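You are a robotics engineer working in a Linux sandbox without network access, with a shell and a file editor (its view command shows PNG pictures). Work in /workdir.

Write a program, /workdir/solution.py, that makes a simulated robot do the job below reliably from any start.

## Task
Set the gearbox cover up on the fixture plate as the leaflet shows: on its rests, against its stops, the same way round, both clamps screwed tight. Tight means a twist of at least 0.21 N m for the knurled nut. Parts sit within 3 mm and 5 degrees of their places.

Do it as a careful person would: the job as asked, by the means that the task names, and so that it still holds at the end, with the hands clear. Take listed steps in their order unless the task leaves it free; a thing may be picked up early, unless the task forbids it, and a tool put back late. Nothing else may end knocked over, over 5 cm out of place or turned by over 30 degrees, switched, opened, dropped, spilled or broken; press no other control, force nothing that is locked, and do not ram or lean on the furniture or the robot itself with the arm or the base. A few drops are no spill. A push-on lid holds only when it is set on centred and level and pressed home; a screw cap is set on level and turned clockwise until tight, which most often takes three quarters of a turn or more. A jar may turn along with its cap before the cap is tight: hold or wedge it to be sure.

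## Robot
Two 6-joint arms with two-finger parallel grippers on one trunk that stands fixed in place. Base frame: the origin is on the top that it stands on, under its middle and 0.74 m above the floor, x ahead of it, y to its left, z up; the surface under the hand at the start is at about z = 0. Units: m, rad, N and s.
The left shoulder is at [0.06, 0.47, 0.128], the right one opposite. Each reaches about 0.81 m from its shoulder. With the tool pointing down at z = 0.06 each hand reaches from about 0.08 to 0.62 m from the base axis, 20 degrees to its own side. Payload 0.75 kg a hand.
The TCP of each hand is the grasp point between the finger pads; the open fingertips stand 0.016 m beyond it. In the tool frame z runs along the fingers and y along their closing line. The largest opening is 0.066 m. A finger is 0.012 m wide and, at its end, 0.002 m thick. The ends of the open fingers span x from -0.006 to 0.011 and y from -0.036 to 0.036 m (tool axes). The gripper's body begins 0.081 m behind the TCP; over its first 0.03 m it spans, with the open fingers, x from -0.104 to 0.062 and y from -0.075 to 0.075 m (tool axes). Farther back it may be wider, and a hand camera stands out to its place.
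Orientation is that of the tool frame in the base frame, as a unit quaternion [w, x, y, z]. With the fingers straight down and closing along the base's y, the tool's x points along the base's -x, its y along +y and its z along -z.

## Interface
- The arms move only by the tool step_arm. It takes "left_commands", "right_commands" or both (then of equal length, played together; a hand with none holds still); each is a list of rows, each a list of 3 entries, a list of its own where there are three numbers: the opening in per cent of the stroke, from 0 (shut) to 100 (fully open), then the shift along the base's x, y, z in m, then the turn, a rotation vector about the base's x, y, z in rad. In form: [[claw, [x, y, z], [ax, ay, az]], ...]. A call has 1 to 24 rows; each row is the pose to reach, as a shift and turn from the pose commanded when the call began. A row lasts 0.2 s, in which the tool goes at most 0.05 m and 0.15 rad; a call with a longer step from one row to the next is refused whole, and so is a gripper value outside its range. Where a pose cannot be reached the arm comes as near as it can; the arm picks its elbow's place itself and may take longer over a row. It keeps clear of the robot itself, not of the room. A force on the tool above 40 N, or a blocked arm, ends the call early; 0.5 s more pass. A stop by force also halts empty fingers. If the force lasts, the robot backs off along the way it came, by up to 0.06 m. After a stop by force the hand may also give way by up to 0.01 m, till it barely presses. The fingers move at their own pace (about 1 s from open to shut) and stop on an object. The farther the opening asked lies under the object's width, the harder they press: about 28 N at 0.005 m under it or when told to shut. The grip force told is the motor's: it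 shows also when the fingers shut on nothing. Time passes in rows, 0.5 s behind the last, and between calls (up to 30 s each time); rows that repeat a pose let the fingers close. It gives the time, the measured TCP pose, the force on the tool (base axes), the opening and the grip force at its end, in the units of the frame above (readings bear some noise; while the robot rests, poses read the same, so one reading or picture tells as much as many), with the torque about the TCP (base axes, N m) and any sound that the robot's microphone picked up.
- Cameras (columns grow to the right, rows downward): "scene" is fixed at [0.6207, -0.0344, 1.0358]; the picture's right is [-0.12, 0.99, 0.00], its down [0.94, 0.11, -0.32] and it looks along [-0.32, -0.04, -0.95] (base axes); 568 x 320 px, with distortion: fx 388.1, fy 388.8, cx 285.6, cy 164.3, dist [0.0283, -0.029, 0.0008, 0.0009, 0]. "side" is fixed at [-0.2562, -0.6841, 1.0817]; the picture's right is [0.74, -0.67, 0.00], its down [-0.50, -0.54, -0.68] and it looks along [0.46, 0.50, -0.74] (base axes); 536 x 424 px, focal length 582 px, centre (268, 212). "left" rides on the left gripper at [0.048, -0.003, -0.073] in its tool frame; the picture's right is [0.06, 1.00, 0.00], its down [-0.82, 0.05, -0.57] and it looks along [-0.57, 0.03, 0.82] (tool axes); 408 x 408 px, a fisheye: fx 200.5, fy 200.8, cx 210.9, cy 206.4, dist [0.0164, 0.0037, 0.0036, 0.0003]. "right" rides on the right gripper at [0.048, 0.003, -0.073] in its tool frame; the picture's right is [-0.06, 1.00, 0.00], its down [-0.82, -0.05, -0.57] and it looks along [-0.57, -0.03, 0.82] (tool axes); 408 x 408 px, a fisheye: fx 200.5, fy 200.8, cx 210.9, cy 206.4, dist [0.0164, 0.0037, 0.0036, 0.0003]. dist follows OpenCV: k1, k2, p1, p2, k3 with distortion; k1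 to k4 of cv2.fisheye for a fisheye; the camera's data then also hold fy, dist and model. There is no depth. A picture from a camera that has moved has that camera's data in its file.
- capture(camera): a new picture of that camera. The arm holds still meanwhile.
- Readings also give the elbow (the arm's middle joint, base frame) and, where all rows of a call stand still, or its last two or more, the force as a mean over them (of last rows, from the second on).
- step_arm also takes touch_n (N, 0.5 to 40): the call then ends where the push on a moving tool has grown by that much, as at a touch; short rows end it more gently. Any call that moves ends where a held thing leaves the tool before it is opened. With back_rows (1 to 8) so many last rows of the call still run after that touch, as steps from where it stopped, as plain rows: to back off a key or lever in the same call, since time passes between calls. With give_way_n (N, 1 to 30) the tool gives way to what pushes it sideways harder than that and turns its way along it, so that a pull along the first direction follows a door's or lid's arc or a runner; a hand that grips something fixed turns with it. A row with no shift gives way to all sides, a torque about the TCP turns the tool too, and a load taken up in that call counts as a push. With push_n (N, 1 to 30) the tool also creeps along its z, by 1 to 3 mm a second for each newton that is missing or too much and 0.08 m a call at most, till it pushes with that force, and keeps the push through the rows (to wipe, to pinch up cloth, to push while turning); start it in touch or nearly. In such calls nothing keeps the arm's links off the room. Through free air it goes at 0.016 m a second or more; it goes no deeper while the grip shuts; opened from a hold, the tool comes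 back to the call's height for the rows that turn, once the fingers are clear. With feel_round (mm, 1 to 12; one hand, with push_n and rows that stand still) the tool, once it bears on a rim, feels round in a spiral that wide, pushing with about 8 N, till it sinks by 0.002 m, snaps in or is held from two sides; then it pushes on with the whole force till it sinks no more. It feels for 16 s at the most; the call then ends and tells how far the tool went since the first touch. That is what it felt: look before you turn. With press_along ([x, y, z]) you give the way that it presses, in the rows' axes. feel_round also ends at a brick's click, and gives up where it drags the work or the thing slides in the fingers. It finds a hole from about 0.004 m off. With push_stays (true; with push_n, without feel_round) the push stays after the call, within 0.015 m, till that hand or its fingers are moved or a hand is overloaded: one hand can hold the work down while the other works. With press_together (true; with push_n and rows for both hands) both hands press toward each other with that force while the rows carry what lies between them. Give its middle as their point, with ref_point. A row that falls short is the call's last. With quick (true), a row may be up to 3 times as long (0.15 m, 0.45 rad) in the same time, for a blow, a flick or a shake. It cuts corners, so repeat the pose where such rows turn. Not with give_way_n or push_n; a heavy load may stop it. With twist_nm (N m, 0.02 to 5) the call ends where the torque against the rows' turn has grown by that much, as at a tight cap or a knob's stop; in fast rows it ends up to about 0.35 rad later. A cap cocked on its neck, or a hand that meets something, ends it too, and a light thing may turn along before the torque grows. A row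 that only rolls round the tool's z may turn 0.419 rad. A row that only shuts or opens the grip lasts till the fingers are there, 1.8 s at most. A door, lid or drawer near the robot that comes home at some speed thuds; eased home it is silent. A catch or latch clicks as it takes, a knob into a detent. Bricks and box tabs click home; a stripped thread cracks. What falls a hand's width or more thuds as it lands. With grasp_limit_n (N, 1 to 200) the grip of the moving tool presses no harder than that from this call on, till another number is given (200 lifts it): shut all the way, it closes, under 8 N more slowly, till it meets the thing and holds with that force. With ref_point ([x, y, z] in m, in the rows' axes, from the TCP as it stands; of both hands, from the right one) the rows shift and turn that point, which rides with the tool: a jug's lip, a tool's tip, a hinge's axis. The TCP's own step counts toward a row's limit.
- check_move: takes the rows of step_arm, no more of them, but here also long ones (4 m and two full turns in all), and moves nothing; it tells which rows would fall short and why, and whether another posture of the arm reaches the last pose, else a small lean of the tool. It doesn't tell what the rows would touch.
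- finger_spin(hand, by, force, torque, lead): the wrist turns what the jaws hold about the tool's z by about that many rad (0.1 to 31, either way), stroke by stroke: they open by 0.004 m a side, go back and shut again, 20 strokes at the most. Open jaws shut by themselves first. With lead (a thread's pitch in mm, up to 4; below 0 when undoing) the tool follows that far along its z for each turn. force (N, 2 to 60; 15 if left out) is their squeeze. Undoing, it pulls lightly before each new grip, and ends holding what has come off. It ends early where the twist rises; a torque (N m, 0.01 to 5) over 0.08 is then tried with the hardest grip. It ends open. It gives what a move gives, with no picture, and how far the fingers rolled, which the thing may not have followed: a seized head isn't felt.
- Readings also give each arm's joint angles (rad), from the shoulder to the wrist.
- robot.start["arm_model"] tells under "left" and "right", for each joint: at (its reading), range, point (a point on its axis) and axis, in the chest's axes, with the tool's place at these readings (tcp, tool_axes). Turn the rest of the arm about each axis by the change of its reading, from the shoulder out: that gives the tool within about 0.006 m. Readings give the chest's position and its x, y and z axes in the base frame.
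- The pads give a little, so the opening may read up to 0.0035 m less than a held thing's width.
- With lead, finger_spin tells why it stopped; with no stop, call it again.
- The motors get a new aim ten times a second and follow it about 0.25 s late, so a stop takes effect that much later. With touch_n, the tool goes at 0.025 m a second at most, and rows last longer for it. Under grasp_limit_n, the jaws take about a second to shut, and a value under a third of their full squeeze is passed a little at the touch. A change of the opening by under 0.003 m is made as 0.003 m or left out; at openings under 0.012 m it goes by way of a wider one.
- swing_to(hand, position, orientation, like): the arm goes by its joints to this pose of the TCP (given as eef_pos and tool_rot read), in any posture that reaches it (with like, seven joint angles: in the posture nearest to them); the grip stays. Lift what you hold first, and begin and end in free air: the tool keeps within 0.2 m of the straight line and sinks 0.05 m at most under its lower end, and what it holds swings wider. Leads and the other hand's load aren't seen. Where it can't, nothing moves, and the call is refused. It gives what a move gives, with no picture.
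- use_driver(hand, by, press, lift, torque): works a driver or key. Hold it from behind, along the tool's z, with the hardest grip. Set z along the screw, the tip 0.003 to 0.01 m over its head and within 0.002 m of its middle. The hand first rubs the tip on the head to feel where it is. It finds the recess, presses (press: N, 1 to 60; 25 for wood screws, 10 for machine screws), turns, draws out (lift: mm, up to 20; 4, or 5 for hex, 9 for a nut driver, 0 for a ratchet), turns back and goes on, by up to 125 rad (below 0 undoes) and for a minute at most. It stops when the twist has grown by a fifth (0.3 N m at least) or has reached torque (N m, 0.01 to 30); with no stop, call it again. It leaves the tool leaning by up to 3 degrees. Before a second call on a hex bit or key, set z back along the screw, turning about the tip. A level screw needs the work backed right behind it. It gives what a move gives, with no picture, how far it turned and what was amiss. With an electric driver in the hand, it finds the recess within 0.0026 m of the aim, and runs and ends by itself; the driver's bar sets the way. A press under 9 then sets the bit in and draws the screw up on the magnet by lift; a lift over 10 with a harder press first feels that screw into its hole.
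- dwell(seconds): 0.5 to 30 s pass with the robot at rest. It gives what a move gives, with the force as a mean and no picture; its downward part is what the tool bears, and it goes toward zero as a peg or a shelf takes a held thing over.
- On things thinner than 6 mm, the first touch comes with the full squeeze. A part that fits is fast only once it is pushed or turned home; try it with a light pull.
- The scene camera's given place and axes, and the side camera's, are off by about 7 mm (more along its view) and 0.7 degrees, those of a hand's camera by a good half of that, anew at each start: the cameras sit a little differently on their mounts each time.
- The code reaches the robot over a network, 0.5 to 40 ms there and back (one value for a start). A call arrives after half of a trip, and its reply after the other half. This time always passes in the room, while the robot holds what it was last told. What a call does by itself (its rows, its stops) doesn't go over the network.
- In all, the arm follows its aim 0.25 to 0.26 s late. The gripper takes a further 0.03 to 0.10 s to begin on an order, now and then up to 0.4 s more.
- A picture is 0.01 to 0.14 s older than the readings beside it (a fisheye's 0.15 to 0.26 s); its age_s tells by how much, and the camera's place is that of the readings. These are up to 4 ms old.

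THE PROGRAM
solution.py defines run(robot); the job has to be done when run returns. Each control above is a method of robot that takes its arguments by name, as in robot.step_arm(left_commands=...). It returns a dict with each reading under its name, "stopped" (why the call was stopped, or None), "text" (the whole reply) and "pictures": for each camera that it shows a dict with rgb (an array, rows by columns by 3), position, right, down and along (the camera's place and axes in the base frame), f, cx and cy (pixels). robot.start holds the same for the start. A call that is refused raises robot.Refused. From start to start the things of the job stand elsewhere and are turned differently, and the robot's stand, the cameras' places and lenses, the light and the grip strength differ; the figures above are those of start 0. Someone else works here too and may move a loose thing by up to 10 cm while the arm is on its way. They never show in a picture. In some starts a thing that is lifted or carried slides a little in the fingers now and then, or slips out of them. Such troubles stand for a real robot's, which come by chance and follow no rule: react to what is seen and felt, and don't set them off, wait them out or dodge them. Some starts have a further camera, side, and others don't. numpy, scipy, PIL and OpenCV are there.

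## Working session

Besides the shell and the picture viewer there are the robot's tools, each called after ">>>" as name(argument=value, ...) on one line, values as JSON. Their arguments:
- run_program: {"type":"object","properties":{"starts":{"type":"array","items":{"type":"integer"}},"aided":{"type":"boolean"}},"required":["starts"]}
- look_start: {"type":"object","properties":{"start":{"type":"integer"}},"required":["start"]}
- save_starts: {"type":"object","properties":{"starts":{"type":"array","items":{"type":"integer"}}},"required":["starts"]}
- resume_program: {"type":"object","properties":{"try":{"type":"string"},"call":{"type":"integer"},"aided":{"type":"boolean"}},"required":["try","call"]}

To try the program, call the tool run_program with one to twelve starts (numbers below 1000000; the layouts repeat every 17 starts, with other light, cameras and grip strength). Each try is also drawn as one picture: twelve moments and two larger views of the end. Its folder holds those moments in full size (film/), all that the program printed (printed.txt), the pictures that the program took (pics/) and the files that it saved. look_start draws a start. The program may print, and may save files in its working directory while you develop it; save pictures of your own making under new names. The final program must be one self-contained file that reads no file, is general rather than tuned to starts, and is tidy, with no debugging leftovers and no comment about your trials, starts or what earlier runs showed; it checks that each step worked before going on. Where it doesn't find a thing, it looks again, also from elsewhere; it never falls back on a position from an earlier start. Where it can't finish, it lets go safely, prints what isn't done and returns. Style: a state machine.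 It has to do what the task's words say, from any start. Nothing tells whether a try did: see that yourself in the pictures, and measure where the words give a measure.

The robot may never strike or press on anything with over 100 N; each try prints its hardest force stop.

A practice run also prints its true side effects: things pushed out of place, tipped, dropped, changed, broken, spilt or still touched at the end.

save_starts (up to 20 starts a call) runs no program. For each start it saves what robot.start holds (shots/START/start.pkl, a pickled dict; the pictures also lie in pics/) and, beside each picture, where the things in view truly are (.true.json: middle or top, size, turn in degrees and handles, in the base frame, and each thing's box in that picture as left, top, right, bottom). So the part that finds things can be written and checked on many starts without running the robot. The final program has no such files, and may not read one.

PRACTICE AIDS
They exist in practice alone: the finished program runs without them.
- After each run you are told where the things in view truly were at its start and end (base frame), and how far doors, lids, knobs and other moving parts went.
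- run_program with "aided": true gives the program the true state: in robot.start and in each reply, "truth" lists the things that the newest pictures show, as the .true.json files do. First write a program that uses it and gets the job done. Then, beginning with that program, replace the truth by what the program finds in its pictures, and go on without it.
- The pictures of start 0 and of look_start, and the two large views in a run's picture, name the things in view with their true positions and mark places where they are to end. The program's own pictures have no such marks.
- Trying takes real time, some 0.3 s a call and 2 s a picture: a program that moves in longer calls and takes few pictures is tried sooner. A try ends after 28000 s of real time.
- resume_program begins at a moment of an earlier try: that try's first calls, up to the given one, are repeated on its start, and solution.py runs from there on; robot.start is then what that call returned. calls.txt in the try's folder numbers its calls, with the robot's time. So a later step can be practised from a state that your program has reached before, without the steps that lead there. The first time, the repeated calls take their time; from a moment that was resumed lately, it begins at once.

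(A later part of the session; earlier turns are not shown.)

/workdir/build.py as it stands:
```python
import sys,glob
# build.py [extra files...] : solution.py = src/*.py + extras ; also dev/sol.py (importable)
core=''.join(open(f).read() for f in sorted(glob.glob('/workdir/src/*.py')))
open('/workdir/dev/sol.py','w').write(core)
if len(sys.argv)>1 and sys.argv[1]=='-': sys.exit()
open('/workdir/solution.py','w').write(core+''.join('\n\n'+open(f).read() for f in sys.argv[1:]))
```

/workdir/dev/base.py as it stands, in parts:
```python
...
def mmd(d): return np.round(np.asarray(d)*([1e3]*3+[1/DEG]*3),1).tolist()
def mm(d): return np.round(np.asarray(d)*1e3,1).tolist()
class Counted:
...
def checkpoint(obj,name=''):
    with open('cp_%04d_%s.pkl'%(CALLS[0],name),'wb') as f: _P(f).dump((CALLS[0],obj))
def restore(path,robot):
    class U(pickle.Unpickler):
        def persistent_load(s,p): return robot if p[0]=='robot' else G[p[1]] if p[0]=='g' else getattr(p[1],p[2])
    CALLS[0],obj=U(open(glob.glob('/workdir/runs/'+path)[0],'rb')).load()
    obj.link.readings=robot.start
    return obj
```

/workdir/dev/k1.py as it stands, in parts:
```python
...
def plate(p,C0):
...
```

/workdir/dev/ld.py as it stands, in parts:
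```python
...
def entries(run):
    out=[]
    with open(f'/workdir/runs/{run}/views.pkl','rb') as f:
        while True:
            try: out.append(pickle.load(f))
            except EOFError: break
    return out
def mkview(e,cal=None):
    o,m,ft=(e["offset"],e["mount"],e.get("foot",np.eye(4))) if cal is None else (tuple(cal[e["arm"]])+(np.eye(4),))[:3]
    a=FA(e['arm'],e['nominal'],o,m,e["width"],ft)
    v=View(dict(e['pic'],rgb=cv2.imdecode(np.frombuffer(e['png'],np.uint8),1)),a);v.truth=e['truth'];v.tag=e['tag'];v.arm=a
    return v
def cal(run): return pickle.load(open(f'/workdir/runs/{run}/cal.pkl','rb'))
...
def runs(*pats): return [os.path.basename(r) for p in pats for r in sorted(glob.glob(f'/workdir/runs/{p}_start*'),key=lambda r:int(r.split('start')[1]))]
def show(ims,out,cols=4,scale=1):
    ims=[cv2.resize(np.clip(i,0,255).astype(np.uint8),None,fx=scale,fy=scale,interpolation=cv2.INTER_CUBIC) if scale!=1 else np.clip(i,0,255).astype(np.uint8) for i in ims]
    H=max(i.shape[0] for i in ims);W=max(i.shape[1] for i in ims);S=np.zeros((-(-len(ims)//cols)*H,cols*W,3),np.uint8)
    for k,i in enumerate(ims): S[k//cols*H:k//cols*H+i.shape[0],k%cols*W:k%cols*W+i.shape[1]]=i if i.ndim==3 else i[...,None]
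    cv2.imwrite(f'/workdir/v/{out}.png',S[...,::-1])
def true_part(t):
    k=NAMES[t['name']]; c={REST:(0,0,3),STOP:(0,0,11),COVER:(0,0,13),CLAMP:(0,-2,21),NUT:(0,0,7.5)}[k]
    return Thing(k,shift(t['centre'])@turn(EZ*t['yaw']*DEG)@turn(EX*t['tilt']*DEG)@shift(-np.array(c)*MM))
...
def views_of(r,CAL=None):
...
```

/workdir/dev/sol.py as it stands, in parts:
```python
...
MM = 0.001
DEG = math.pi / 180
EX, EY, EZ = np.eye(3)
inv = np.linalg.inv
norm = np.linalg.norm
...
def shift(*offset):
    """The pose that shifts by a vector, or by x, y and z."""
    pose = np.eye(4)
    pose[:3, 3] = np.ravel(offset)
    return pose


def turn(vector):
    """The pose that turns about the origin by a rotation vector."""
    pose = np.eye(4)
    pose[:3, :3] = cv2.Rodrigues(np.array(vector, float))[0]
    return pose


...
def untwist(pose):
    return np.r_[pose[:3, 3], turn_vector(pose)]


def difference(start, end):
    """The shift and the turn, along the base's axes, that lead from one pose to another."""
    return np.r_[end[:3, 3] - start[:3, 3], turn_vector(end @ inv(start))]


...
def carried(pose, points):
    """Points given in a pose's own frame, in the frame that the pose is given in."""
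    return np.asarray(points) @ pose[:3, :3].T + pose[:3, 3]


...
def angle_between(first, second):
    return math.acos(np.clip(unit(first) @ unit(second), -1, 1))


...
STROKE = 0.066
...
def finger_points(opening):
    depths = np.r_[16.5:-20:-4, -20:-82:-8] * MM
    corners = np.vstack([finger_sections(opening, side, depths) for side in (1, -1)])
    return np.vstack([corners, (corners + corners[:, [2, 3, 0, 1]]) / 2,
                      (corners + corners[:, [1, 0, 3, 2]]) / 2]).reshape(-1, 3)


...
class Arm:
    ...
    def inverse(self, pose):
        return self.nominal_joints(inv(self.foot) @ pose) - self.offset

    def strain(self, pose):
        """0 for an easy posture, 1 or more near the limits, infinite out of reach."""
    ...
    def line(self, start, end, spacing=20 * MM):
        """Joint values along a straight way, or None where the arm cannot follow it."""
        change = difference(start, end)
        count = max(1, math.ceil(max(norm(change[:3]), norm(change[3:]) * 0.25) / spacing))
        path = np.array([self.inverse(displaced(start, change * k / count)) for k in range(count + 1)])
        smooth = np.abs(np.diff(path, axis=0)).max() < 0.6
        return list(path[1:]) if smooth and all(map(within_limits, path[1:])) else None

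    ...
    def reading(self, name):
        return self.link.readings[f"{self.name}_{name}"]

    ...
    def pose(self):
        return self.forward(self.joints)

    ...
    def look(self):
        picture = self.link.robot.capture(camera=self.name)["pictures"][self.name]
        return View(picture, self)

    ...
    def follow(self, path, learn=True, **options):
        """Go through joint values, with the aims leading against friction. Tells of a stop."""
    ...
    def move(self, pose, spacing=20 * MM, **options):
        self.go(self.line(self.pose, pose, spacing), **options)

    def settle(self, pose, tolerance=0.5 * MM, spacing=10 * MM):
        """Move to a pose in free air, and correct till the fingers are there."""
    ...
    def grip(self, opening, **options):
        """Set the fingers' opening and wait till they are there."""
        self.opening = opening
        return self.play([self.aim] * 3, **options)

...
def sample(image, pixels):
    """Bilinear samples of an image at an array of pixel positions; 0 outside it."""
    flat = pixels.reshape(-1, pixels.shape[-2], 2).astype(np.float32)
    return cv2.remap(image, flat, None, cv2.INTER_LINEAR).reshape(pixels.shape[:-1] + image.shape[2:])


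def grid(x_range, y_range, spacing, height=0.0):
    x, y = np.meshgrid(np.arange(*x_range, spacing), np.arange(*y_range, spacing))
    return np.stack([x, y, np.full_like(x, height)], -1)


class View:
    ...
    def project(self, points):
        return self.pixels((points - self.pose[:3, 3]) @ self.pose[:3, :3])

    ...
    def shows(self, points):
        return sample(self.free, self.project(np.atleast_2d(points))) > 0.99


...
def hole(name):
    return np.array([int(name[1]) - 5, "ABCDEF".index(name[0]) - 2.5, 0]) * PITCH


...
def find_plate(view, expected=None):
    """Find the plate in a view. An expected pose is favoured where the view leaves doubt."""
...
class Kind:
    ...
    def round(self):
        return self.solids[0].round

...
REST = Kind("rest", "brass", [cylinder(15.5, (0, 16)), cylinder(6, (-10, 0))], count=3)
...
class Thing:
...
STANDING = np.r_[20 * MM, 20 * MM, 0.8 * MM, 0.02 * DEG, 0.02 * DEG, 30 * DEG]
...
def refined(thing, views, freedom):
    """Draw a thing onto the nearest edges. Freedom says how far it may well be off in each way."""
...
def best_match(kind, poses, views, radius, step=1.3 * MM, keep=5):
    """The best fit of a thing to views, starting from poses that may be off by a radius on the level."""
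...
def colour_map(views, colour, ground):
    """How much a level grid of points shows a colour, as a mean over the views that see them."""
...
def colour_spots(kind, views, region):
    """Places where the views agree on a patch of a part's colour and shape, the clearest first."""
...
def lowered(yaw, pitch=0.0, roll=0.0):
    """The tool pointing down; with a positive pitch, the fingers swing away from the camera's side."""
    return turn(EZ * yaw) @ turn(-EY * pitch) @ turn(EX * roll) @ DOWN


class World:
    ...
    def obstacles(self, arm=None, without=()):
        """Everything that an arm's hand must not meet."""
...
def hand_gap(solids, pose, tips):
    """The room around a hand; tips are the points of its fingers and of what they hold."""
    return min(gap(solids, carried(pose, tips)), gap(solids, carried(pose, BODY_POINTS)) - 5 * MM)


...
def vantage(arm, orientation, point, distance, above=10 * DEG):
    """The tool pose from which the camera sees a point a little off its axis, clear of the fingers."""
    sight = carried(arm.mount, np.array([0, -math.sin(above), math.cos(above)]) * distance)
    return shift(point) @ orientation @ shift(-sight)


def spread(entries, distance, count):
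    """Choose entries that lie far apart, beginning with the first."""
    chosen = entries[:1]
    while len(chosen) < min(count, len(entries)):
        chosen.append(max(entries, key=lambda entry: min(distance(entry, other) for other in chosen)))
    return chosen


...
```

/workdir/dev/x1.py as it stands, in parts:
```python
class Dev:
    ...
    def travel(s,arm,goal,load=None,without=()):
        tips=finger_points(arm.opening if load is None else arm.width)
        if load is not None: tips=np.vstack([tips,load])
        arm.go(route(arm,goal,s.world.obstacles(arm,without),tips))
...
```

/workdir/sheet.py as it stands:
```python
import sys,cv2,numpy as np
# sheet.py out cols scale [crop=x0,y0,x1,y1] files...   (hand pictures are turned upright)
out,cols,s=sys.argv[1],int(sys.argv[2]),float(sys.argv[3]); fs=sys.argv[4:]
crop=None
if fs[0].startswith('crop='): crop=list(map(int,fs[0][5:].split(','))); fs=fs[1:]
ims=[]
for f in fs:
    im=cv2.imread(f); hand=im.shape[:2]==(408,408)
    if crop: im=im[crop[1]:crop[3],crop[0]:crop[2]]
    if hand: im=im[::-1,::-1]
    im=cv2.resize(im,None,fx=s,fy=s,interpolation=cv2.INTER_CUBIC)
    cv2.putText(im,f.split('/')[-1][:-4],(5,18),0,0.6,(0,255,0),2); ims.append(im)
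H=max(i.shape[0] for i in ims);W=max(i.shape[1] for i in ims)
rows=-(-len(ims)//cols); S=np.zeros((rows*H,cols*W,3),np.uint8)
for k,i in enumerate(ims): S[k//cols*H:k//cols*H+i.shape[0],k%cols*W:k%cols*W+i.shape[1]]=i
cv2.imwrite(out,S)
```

```bash
cd /workdir; cat > dev/x3.py <<'EOF'
def st(a,name,ref=None):
    print(name,'' if ref is None else mmd(difference(ref,a.pose)),'F',np.array(a.reading('contact_force')),'w %.1f'%(a.width*1e3),'gf',a.reading('gripper_force'),a.link.readings.get('stopped') or '')
def closeup(d,a,part,n=2,dist=.14):
    W=d.world
    c=[vantage(a,lowered(y*DEG),part.middle,dist) for y in range(-180,180,20)]
    c=[q for q in c if a.strain(q)<1 and hand_gap(W.obstacles(a),q,finger_points(STROKE))>.012]
    c.sort(key=lambda q:a.strain(q)+.3*norm(difference(a.pose,q)[3:])); V=[]
    c=[q for q in c if angle_between(q[:3,0],c[0][:3,0])<1.6]
    for q in spread(c,lambda x,y:norm(x[:3,0]-y[:3,0]),n): d.travel(a,q); V.append(a.look())
    f=best_match(part.kind,[part.pose],V,.008); print('closeup',part.kind.name,'%.2f'%f.score,mm(f.middle-part.middle))
    part.pose=f.pose; return V
def pick(d,a,part,tip,opening):
    W=d.world; V=closeup(d,a,part); S=W.obstacles(a,[part])
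    c=[shift(0,0,tip+.0165)@lowered(y*DEG) for y in range(-180,180,15)]
    c=[g for g in c if a.strain(part.pose@g)<1]
    c.sort(key=lambda g:a.strain(part.pose@g)-100*min(.008,hand_gap(S,part.pose@g,finger_points(opening)))+.1*abs(a.inverse(part.pose@g)[5]))
    g=c[0]; a.opening=opening
    d.travel(a,shift(0,0,.035)@part.pose@g); a.settle(shift(0,0,.035)@part.pose@g); V.append(a.look())
    f=refined(part,V[-1:],STANDING); print('last view',f.score,mm(f.middle-part.middle)); part.pose=f.pose
    goal=part.pose@g
    n=CALLS[0]; m=a.settle(goal,spacing=5*MM); st(a,'down %d'%(CALLS[0]-n),goal); a.look()
    a.grip(0); st(a,'shut',goal); held=inv(a.pose)@part.pose; v=a.look()
    a.move(shift(0,0,.03)@a.pose,5*MM); st(a,'up',goal); v=a.look()
    f=refined(Thing(part.kind,a.pose@held),[v],np.r_[2*MM,2*MM,1*MM,2*DEG,2*DEG,2*DEG]); print('in hand',f.score,mmd(untwist(held)),mmd(difference(held,inv(a.pose)@f.pose)))
    W.parts.remove(part)
    return held
def run(robot):
    d=restore('008_start7/cp_*cal.pkl',Counted(robot)); W=d.world; a=d.left
    part=W.parts[0]; held=pick(d,a,part,.004,.030); d.held=held; d.part=part
    checkpoint(d,'held')
    goal=W.plate@shift(hole('F2'))
    c=[goal@turn(EZ*y*DEG)@inv(held) for y in range(-180,180,15)]
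    c.sort(key=lambda q:a.strain(q)+.1*abs(a.inverse(q)[5])); q=c[0]; print('strain',a.strain(q))
    d.travel(a,shift(0,0,.02)@q,carried(held,part.kind.skin)); a.settle(shift(0,0,.02)@q); v=a.look()
    s=find_plate(v,W.plate); print('plate local',mmd(difference(goal,s.pose@shift(hole('F2')))))
    q=shift((carried(s.pose,hole('F2'))-goal[:3,3])*[1,1,0])@q
    n=CALLS[0]; a.settle(shift(0,0,.013)@q); st(a,'over %d'%(CALLS[0]-n),q); a.look(); d.q=q; checkpoint(d,'over')
    for z in (11,9,7,5,3,1,-1,-3,-6,-10):
        a.follow(a.line(a.pose,shift(0,0,z*MM)@q,MM),learn=False); st(a,'z %d'%z,q)
    a.look(); print([t for t in TRUTH if t['name']=='rest button'])
    a.grip(.03); st(a,'open',q); a.move(shift(0,0,.04)@q); a.look()
EOF
python build.py dev/base.py dev/x1.py dev/x3.py; ls runs/008_start7
```

```text
calls.txt
cp_0051_cal.pkl
film
film.png
pics
printed.txt
replies.txt
solution.py
views.pkl
```

>>> resume_program(try="008_start7", call=51, aided=true)

```text
start 7: the program crashed; ended at 142 s after 25 calls; force stops 0; side effects: fixture rest0 is still touched; picture: runs/009_start7/film.png
truly, at the start (base frame, m): fixture plate middle [0.336, -0.098, 0.054], turned -2.0 degrees; rest button middle [0.304, 0.18, 0.025], turned 178.0 degrees; rest button middle [0.277, 0.14, 0.026], turned -90.0 degrees; rest button middle [0.37, 0.235, 0.025], turned 48.0 degrees; stop post middle [0.334, 0.022, 0.033], turned 61.0 degrees; stop post middle [0.41, 0.252, 0.033], turned 25.0 degrees; stop post middle [0.309, 0.213, 0.033], turned 105.0 degrees; cast gearbox cover middle [0.422, 0.14, 0.025], turned 93.0 degrees; heel clamp middle [0.38, -0.28, 0.041], turned -90.0 degrees; heel clamp middle [0.38, -0.36, 0.041], turned -90.0 degrees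; knurled nut middle [0.381, -0.425, 0.02], turned 8.0 degrees; knurled nut middle [0.466, -0.351, 0.02], turned 97.0 degrees; measuring fixture kit board middle [0.322, -0.09, 0.012], turned -90.0 degrees; clamp holder middle [0.382, -0.32, 0.036], turned -90.0 degrees; red test lead middle [0.356, 0.315, 0.003]; red banana plug middle [0.202, 0.295, 0.006], turned -90.0 degrees
truly, at the end (base frame, m): fixture plate middle [0.336, -0.098, 0.054], turned -2.0 degrees; rest button middle [0.264, -0.034, 0.056], turned -167.0 degrees; rest button middle [0.277, 0.14, 0.026], turned -90.0 degrees; rest button middle [0.37, 0.235, 0.025], turned 48.0 degrees; stop post middle [0.334, 0.022, 0.033], turned 61.0 degrees; stop post middle [0.41, 0.252, 0.033], turned 25.0 degrees; stop post middle [0.309, 0.213, 0.033], turned 105.0 degrees; cast gearbox cover middle [0.422, 0.14, 0.025], turned 93.0 degrees; heel clamp middle [0.38, -0.28, 0.041], turned -90.0 degrees; heel clamp middle [0.38, -0.36, 0.041], turned -90.0 degrees; knurled nut middle [0.381, -0.425, 0.02], turned 8.0 degrees; knurled nut middle [0.466, -0.351, 0.02], turned 97.0 degrees; measuring fixture kit board middle [0.322, -0.09, 0.012], turned -90.0 degrees; black banana plug middle [0.202, -0.475, 0.006], turned -90.0 degrees; clamp holder middle [0.382, -0.32, 0.036], turned -90.0 degrees; black banana plug middle [0.202, -0.515, 0.006], turned -90.0 degrees
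closeup rest 0.81 [1.8, 0.1, 0.2]
last view 0.7961099772488025 [0.1, -0.0, 0.0]
down 5 [-0.0, -0.6, -0.1, -0.2, 0.2, 0.0] F [ 2.  -2.1 -5. ] w 29.9 gf 0.1 
shut [0.0, -0.9, 0.5, -0.3, 0.1, -0.1] F [ 3.5 -2.4 -0.5] w 14.5 gf 32.9 
up [0.0, -0.6, 29.2, -0.4, -0.1, -0.2] F [ 0.1  0.4 -6.6] w 14.5 gf 32.6 
in hand 0.4260257567739821 [0.9, 0.2, 21.0, 142.5, -109.5, -0.2] [-0.2, 0.7, 0.1, -0.2, -0.4, 0.0]
strain 0.0735130567054379
Traceback (most recent call last):
  File "solution.py", line 1203, in run
    s=find_plate(v,W.plate); print('plate local',mmd(difference(goal,s.pose@shift(hole('F2')))))
                                                                     ^^^^^^
AttributeError: 'NoneType' object has no attribute 'pose'
```

```bash
cd /workdir; ls runs/009_start7 runs/009_start7/pics; tail -12 runs/009_start7/replies.txt | cut -c1-600; python sheet.py v/a.png 4 1 $(ls runs/009_start7/pics/*left.png | tail -8)
```

```text
runs/009_start7:
calls.txt
cp_0069_held.pkl
film
film.png
pics
printed.txt
replies.txt
solution.py
views.pkl

runs/009_start7/pics:
071_left.json
071_left.png
073_left.json
073_left.png
078_left.json
078_left.png
085_left.json
085_left.png
087_left.json
087_left.png
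089_left.json
089_left.png
097_left.json
097_left.png
#71 step_arm {'left_commands': '2 rows claw 0 to [-1.9, 1.4, 12.9, -0.9, -0.4, 0.2]'}
   clock: 137.8 | left_eef_pos: [0.264, -0.0261, 0.0728] | left_tool_rot: [-0.04, 0.503, 0.862, -0.041] | left_contact_force: [5.9, -12.1, -1.2] | left_moment: [-0.04, 0.0, -0.02] | left_width: 0.0145 | left_gripper_force: 33.0 | left_joint angles: [1.138, 0.721, 0.0, 0.993, 0.115, 1.449, 0.066] | left_elbow: [0.162, 0.25, 0.3139] | right_eef_pos: [0.2491, -0.3611, 0.2021] | right_tool_rot: [0.011, -0.25, 0.968, 0.003] | right_contact_force: [0.6, 1.0, -0.8] | right_moment: [-0.01, -0.01, -0.02] | right_width: 0.066 | right_gripper_force: 0.0 | right_joint angles: [0.524, -0.48, 0.0, 2.117, -0
#72 step_arm {'left_commands': '2 rows claw 0 to [0.0, -3.1, 5.6, -0.9, -0.1, -0.0]'}
   clock: 138.7 | left_eef_pos: [0.263, -0.027, 0.0741] | left_tool_rot: [-0.039, 0.502, 0.863, -0.042] | left_contact_force: [0.3, -1.1, -3.5] | left_moment: [0.07, 0.0, -0.04] | left_width: 0.0145 | left_gripper_force: 33.3 | left_joint angles: [1.141, 0.721, 0.0, 0.99, 0.115, 1.449, 0.07] | left_elbow: [0.1613, 0.2489, 0.314] | right_eef_pos: [0.2491, -0.3611, 0.2021] | right_tool_rot: [0.011, -0.25, 0.968, 0.003] | right_contact_force: [1.1, -0.1, -1.0] | right_moment: [0.0, -0.01, 0.0] | right_width: 0.066 | right_gripper_force: 0.0 | right_joint angles: [0.524, -0.48, 0.0, 2.117, -0.002,
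#73 step_arm {'left_commands': '2 rows claw 0 to [2.4, -0.0, 2.5, -0.4, -0.1, -0.3]'}
   clock: 139.7 | left_eef_pos: [0.2632, -0.0286, 0.0767] | left_tool_rot: [-0.037, 0.506, 0.86, -0.044] | left_contact_force: [-1.0, 0.9, -4.8] | left_moment: [-0.13, -0.15, 0.04] | left_width: 0.0145 | left_gripper_force: 33.3 | left_joint angles: [1.141, 0.721, 0.0, 0.983, 0.115, 1.452, 0.063] | left_elbow: [0.1613, 0.2489, 0.314] | right_eef_pos: [0.2491, -0.3611, 0.2021] | right_tool_rot: [0.011, -0.25, 0.968, 0.003] | right_contact_force: [0.9, 0.5, 0.1] | right_moment: [0.03, -0.02, 0.0] | right_width: 0.066 | right_gripper_force: 0.1 | right_joint angles: [0.524, -0.48, 0.0, 2.117, -0.
#74 step_arm {'left_commands': '2 rows claw 0 to [-0.1, 1.4, -1.9, 0.1, 0.1, 0.1]'}
   clock: 140.6 | left_eef_pos: [0.2638, -0.029, 0.0769] | left_tool_rot: [-0.036, 0.507, 0.86, -0.045] | left_contact_force: [8.0, -16.7, 0.4] | left_moment: [0.27, 0.06, -0.03] | left_width: 0.0145 | left_gripper_force: 33.5 | left_joint angles: [1.14, 0.719, 0.0, 0.981, 0.115, 1.449, 0.061] | left_elbow: [0.1611, 0.25, 0.3141] | right_eef_pos: [0.2491, -0.3611, 0.2021] | right_tool_rot: [0.011, -0.25, 0.968, 0.003] | right_contact_force: [0.8, 1.1, 0.1] | right_moment: [-0.01, 0.0, 0.0] | right_width: 0.066 | right_gripper_force: 0.0 | right_joint angles: [0.524, -0.48, 0.0, 2.117, -0.002, 
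#75 step_arm {'left_commands': '2 rows claw 0 to [0.1, 0.3, 0.7, -0.0, 0.0, 0.5]'}
   clock: 141.5 | left_eef_pos: [0.2639, -0.0289, 0.0771] | left_tool_rot: [-0.036, 0.503, 0.862, -0.045] | left_contact_force: [6.9, -15.3, -1.0] | left_moment: [0.09, 0.09, -0.06] | left_width: 0.0145 | left_gripper_force: 33.3 | left_joint angles: [1.14, 0.719, 0.0, 0.983, 0.115, 1.449, 0.068] | left_elbow: [0.1612, 0.2501, 0.315] | right_eef_pos: [0.2491, -0.3611, 0.2021] | right_tool_rot: [0.011, -0.25, 0.968, 0.003] | right_contact_force: [0.8, 0.8, -0.5] | right_moment: [-0.01, -0.02, -0.07] | right_width: 0.066 | right_gripper_force: 0.0 | right_joint angles: [0.524, -0.48, 0.0, 2.117,
#76 capture {'camera': 'left'}
   
```

View /workdir/v/a.png

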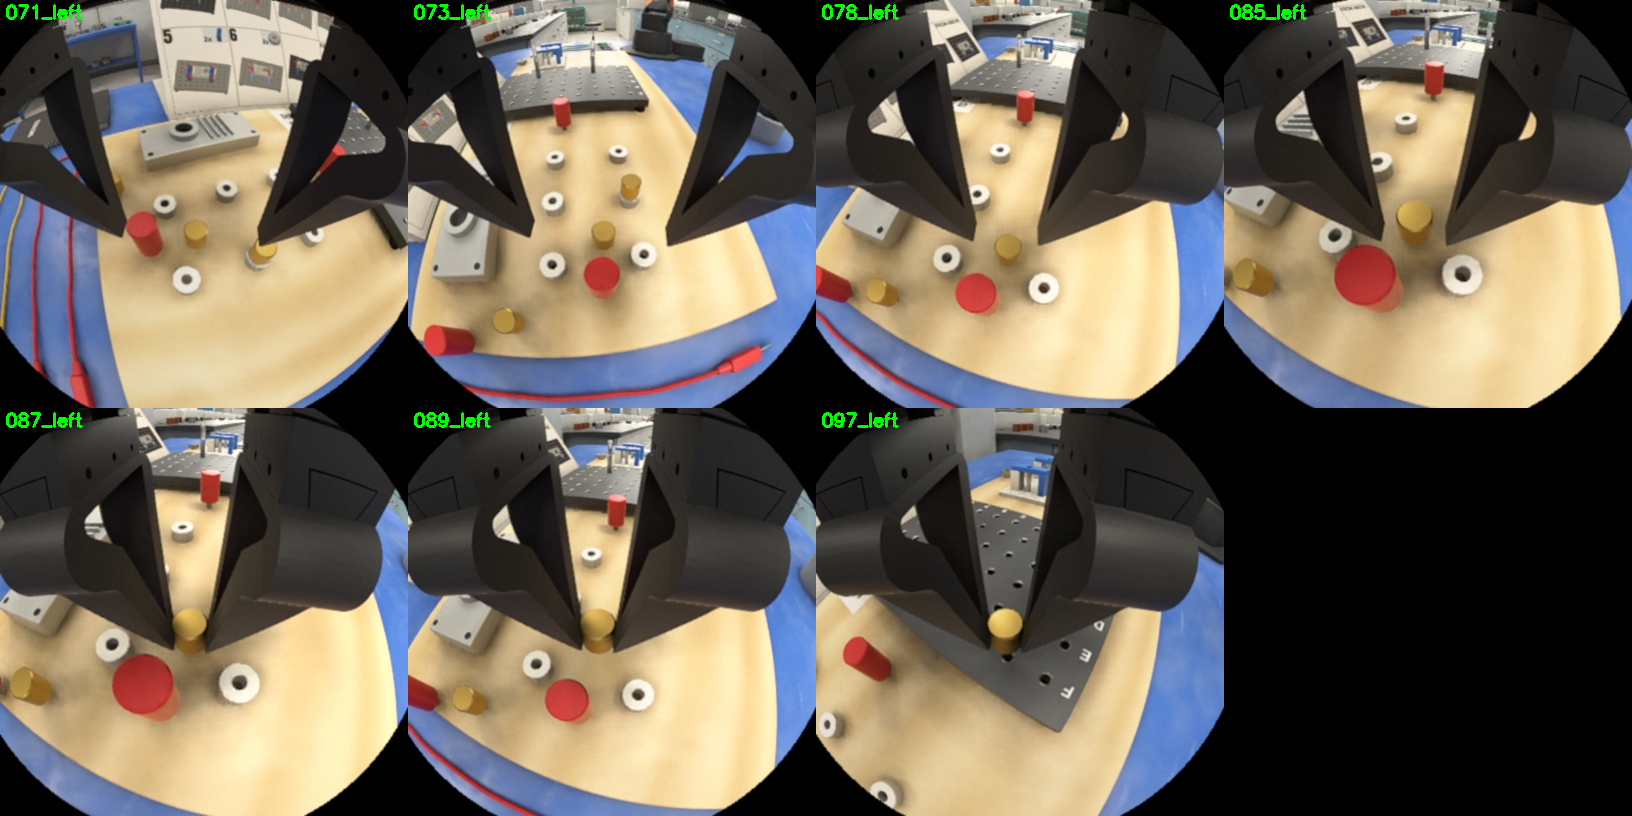

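```bash
cd /workdir; head -3 runs/009_start7/calls.txt; tail -2 runs/009_start7/calls.txt; cd dev; cat > t16.py <<'EOF'
from ld import *
E=entries('009_start7')
ims=[]
for e in (E[1],E[3],E[6]):
    v=mkview(e); im=v.rgb**.6*9; im[...,1]+=60*(1-v.free)
    im=cv2.resize(im,None,fx=1.5,fy=1.5)
    for side in (1,-1):
        for z in (-50,-60,-70,-80):
          for x in (-30,-15,0,15,30):
            p=v.project(carried(v.tool,np.array([[x,side*(e['width']*500+y),z] for y in (20,40,60)])*MM))
            if x==0 or z==-70: cv2.polylines(im,[np.round(p*1.5).astype(np.int32)],False,(255,255*(z==-70),255*(x==0)),1)
    ims.append(im[::-1,::-1])
show(ims,'a',3)
EOF
python t16.py
```

```text
1 0.8 s swing_to
2 1.5 s swing_to
3 1.5 s capture
75 141.5 s step_arm
76 141.6 s capture
```

View /workdir/v/a.png

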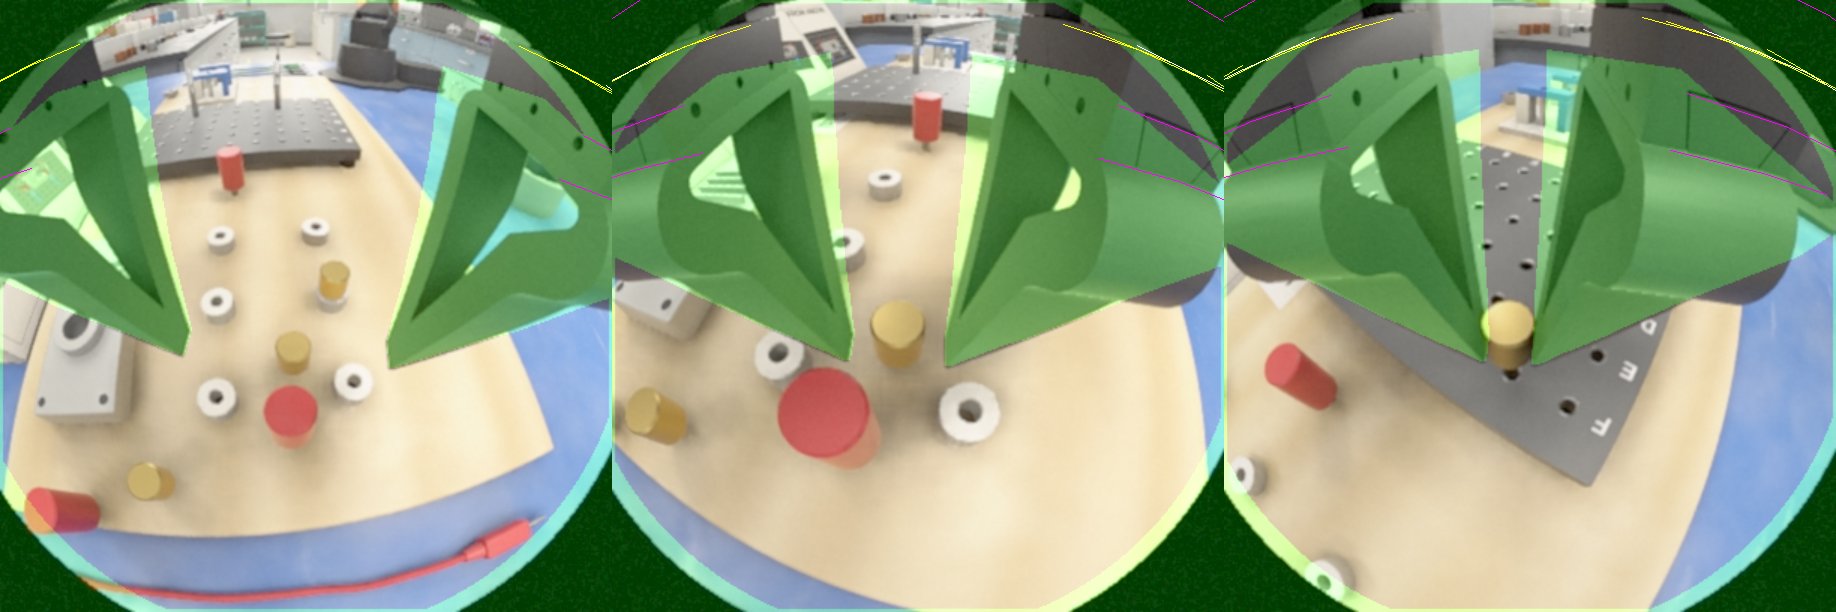

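```bash
cd /workdir; python - <<'EOF'
s=open('dev/x3.py').read()
i=s.index('def run(robot)')
open('dev/x3.py','w').write(s[:i])
EOF
cat > dev/x4.py <<'EOF'
def run(robot):
    d=restore('009_start7/cp_*held.pkl',Counted(robot)); W=d.world; a=d.left; held=d.held; part=d.part
    goal=W.plate@shift(hole('F2'))
    c=[goal@turn(EZ*y*DEG)@inv(held) for y in range(-180,180,15)]
    c.sort(key=lambda q:a.strain(q)+.1*abs(a.inverse(q)[5])); q=c[0]; print('strain',a.strain(q))
    d.travel(a,shift(0,0,.02)@q,carried(held,part.kind.skin))
    n=CALLS[0]; a.settle(shift(0,0,.013)@q); st(a,'over %d'%(CALLS[0]-n),q); a.look(); d.q=q; checkpoint(d,'over')
    for z in (11,9,7,5,3,1,-1,-3,-6,-10):
        a.follow(a.line(a.pose,shift(0,0,z*MM)@q,MM),learn=False); st(a,'z %d'%z,q)
    a.look(); print([t for t in TRUTH if t['name']=='rest button'][0])
    a.grip(.03); st(a,'open',q); a.move(shift(0,0,.04)@q); a.look()
EOF
python build.py dev/base.py dev/x1.py dev/x3.py dev/x4.py
```

```text
(no output)
```

>>> resume_program(try="009_start7", call=69, aided=true)

```text
start 7: the program ran to its end; ended at 159 s after 21 calls; force stops 0; side effects: none; picture: runs/010_start7/film.png
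truly, at the start (base frame, m): fixture plate middle [0.336, -0.098, 0.054], turned -2.0 degrees; rest button middle [0.304, 0.18, 0.025], turned 178.0 degrees; rest button middle [0.277, 0.14, 0.026], turned -90.0 degrees; rest button middle [0.37, 0.235, 0.025], turned 48.0 degrees; stop post middle [0.334, 0.022, 0.033], turned 61.0 degrees; stop post middle [0.41, 0.252, 0.033], turned 25.0 degrees; stop post middle [0.309, 0.213, 0.033], turned 105.0 degrees; cast gearbox cover middle [0.422, 0.14, 0.025], turned 93.0 degrees; heel clamp middle [0.38, -0.28, 0.041], turned -90.0 degrees; heel clamp middle [0.38, -0.36, 0.041], turned -90.0 degrees; knurled nut middle [0.381, -0.425, 0.02], turned 8.0 degrees; knurled nut middle [0.466, -0.351, 0.02], turned 97.0 degrees; measuring fixture kit board middle [0.322, -0.09, 0.012], turned -90.0 degrees; clamp holder middle [0.382, -0.32, 0.036], turned -90.0 degrees; red test lead middle [0.356, 0.315, 0.003]; red banana plug middle [0.202, 0.295, 0.006], turned -90.0 degrees
truly, at the end (base frame, m): fixture plate middle [0.336, -0.098, 0.054], turned -2.0 degrees; rest button middle [0.264, -0.033, 0.037], turned -166.0 degrees; rest button middle [0.277, 0.14, 0.026], turned -90.0 degrees; rest button middle [0.37, 0.235, 0.025], turned 48.0 degrees; stop post middle [0.334, 0.022, 0.033], turned 61.0 degrees; stop post middle [0.41, 0.252, 0.033], turned 25.0 degrees; stop post middle [0.309, 0.213, 0.033], turned 105.0 degrees; cast gearbox cover middle [0.422, 0.14, 0.025], turned 93.0 degrees; heel clamp middle [0.38, -0.28, 0.041], turned -90.0 degrees; heel clamp middle [0.38, -0.36, 0.041], turned -90.0 degrees; knurled nut middle [0.381, -0.425, 0.02], turned 8.0 degrees; knurled nut middle [0.466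, -0.351, 0.02], turned 97.0 degrees; measuring fixture kit board middle [0.322, -0.09, 0.012], turned -90.0 degrees; black banana plug middle [0.202, -0.475, 0.006], turned -90.0 degrees; clamp holder middle [0.382, -0.32, 0.036], turned -90.0 degrees; black banana plug middle [0.202, -0.515, 0.006], turned -90.0 degrees
strain 0.0735130567054379
over 5 [-0.1, 0.7, 11.0, 0.3, 0.1, 0.0] F [  6.4 -14.4   0.1] w 14.5 gf 33.3 
z 11 [-0.1, 0.8, 11.0, 0.3, 0.1, 0.0] F [  5.2 -12.5  -0.5] w 14.5 gf 33.3 
z 9 [-0.2, 0.5, 10.2, 0.2, 0.1, 0.0] F [ 2.3 -4.9 -1.8] w 14.5 gf 33.3 
z 7 [-0.5, 1.0, 5.6, 0.1, 0.0, 0.1] F [-4.   7.6  0. ] w 14.5 gf 33.2 
z 5 [-0.3, 0.8, 4.8, 0.2, -0.0, 0.1] F [-5.3 13.1 -0.6] w 14.5 gf 33.0 
z 3 [-0.5, 0.6, 2.6, 0.2, -0.0, 0.0] F [ 0.4 -0.4  3.5] w 14.5 gf 32.5 
z 1 [0.1, 0.6, 0.4, 0.0, -0.0, 0.1] F [ 1.6 -2.4  4.4] w 14.5 gf 33.2 
z -1 [0.0, 0.6, 0.0, 0.0, -0.0, 0.2] F [-2.4  4.3  5.7] w 14.5 gf 33.0 
z -3 [-0.3, 0.3, -0.5, -0.1, -0.1, 0.2] F [ 3.2 -8.3 14.9] w 14.5 gf 32.9 
z -6 [-0.4, 0.2, -0.6, -0.3, -0.1, 0.2] F [ 3.4 -6.6 16. ] w 14.5 gf 33.1 
z -10 [-0.3, 0.2, -0.7, -0.4, -0.1, 0.2] F [ 1.  -3.4 19.9] w 14.5 gf 32.8 
{'name': 'rest button', 'centre': [0.264, -0.033, 0.037], 'size': [0.016, 0.016, 0.026], 'yaw': -166.0, 'tilt': 0, 'foot_top_z': [0.024, 0.05]}
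open [-5.0, -2.7, -2.8, -0.8, 0.2, -0.0] F [-2.4 -0.6 13.2] w 30.1 gf 0.1
```

```bash
cd /workdir; python build.py -; cd dev; cat > t17.py <<'EOF'
from ld import *
import sys
CAL=pickle.load(open('CAL.pkl','rb'))
ims=[]
for r in ['006_start0','007_start3','007_start6','007_start11']:
    V=[v for v in views_of(r,CAL) if v.tag=='survey'];T=cal(r)['truth']
    g=grid((.2,.62),(0.0,.38),2*MM)
    m=colour_map(V,'brass',g+32*MM*EZ); m2=colour_map(V,'brass',g+21*MM*EZ)
    ims+= [cv2.resize(m*255,None,fx=2,fy=2),cv2.resize(m2*255,None,fx=2,fy=2)]
    S=colour_spots(REST,V,((.1,.7),(-.55,.45)))
    print(r,len(S),[(int(np.argmin(norm(S[:,:2]-t['centre'][:2],axis=1))),int(1e3*norm(S[:,:2]-t['centre'][:2],axis=1).min())) for t in T if t['name']=='rest button'], mm(S[:6]))
show(ims,'a',4)
EOF
python t17.py
```

```text
006_start0 19 [(9, 1), (6, 2), (5, 0)] [[258.0, 394.0, 57.0], [256.0, 418.0, 10.0], [252.0, 378.0, 10.0], [256.0, 368.0, 44.0], [268.0, 378.0, 10.0], [376.0, 240.0, 21.0]]
007_start3 27 [(0, 5), (7, 4), (3, 0)] [[238.0, 214.0, 21.0], [210.0, 408.0, 32.0], [206.0, 418.0, 10.0], [476.0, 214.0, 21.0], [220.0, 394.0, 57.0], [216.0, 368.0, 44.0]]
007_start6 20 [(0, 4), (10, 3), (2, 2)] [[374.0, 160.0, 21.0], [262.0, 394.0, 57.0], [472.0, 252.0, 32.0], [268.0, 418.0, 10.0], [260.0, 418.0, 10.0], [298.0, 394.0, 57.0]]
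007_start11 27 [(0, 1), (2, 1), (24, 1)] [[292.0, 232.0, 21.0], [212.0, -550.0, 21.0], [308.0, 158.0, 21.0], [216.0, -532.0, 44.0], [220.0, 416.0, 10.0], [218.0, -522.0, 57.0]]
```

View /workdir/v/a.png

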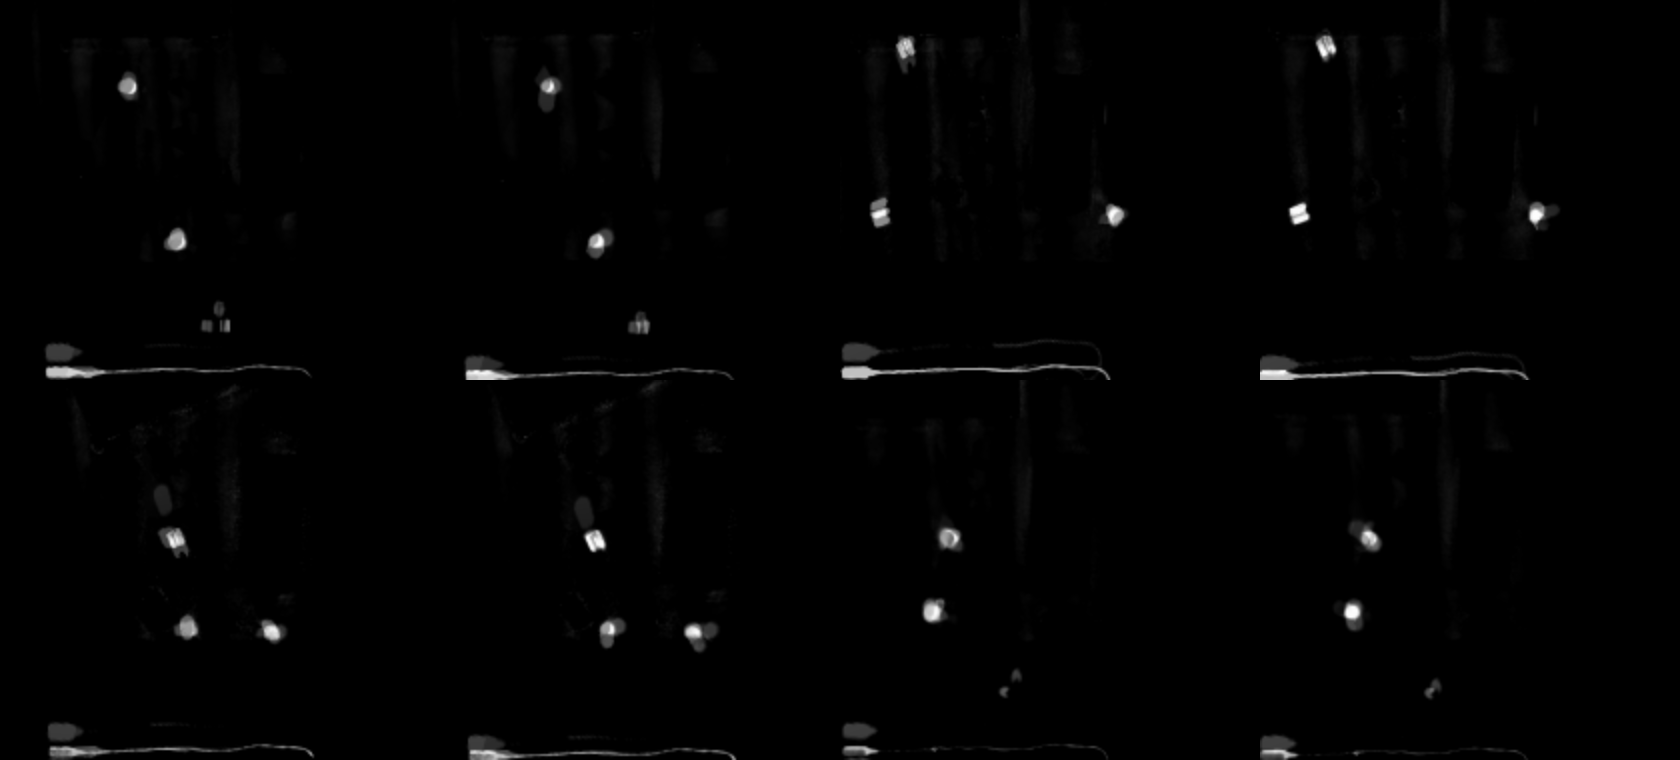

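```bash
cd /workdir/dev; cat > t18.py <<'EOF'
from ld import *
CAL=pickle.load(open('CAL.pkl','rb'))
D={}
for r in runs('006','007'):
    A=views_of(r,CAL);V=[v for v in A if v.tag=='survey' or v.tag.startswith('close rest') or v.tag.startswith('close nut')];T=cal(r)['truth']
    b=[t for t in T if t['name'].endswith('board')][0]['centre']
    P=[('rest'+('_table' if t['foot_top_z'][0]<.005 else ''),true_part(t).middle) for t in T if t['name']=='rest button']
    P+=[('nut'+('_table' if t['foot_top_z'][0]<.005 else ''),true_part(t).middle) for t in T if t['name']=='knurled nut']
    P+=[(t['name'],np.array(t['centre'])) for v in V for t in v.truth if 'plug' in t['name']][::7]
    P+=[('wood',np.array([b[0]-.14+.01*k,b[1]+.15,.012])) for k in range(0,8,2)]
    for n,p in P:
        for v in V:
            q=p+grid((-.003,.0031),(-.003,.0031),.003).reshape(-1,3)
            if v.shows(q).all() and norm(v.pose[:3,3]-p)<.35:
                px=v.project(q);D.setdefault(n,[]).append(np.c_[sample(v.tint,px),sample(v.gray,px)])
for n,L in D.items():
    L=np.vstack(L);print('%-20s'%n,len(L),'red',np.percentile(L[:,0],(5,25,50,75,95)),'blue',np.percentile(L[:,1],(5,25,50,75,95)),'gray',np.percentile(L[:,2],(5,25,50,75,95)).round())
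EOF
python t18.py
```

```text
rest                 2862 red [0.   0.1  0.17 0.2  0.3 ] blue [-0.88 -0.64 -0.59 -0.46 -0.09] gray [ 96. 130. 162. 193. 237.]
rest_table           387 red [0.03 0.12 0.16 0.18 0.28] blue [-0.7  -0.6  -0.53 -0.42 -0.11] gray [ 72. 116. 148. 176. 232.]
nut                  1296 red [-0.    0.02  0.04  0.1   0.17] blue [-0.29 -0.15 -0.06 -0.02  0.01] gray [ 41.  68. 132. 212. 254.]
nut_table            405 red [-0.07 -0.01  0.01  0.02  0.04] blue [-0.06 -0.03 -0.01  0.04  0.19] gray [ 76. 118. 151. 183. 239.]
red banana plug      2655 red [0.62 0.78 0.93 1.13 1.25] blue [-0.    0.01  0.04  0.13  0.23] gray [ 55.  83. 125. 152. 170.]
black banana plug    1404 red [-0.05 -0.01  0.    0.02  0.03] blue [-0.02  0.01  0.03  0.08  0.21] gray [ 35.  59.  74.  90. 110.]
yellow banana plug   351 red [0.01 0.04 0.12 0.18 0.21] blue [-1.2  -1.11 -0.86 -0.62 -0.43] gray [ 98. 121. 167. 202. 219.]
wood                 2925 red [0.02 0.06 0.09 0.12 0.14] blue [-0.31 -0.29 -0.26 -0.22 -0.15] gray [168. 194. 210. 224. 240.]
```

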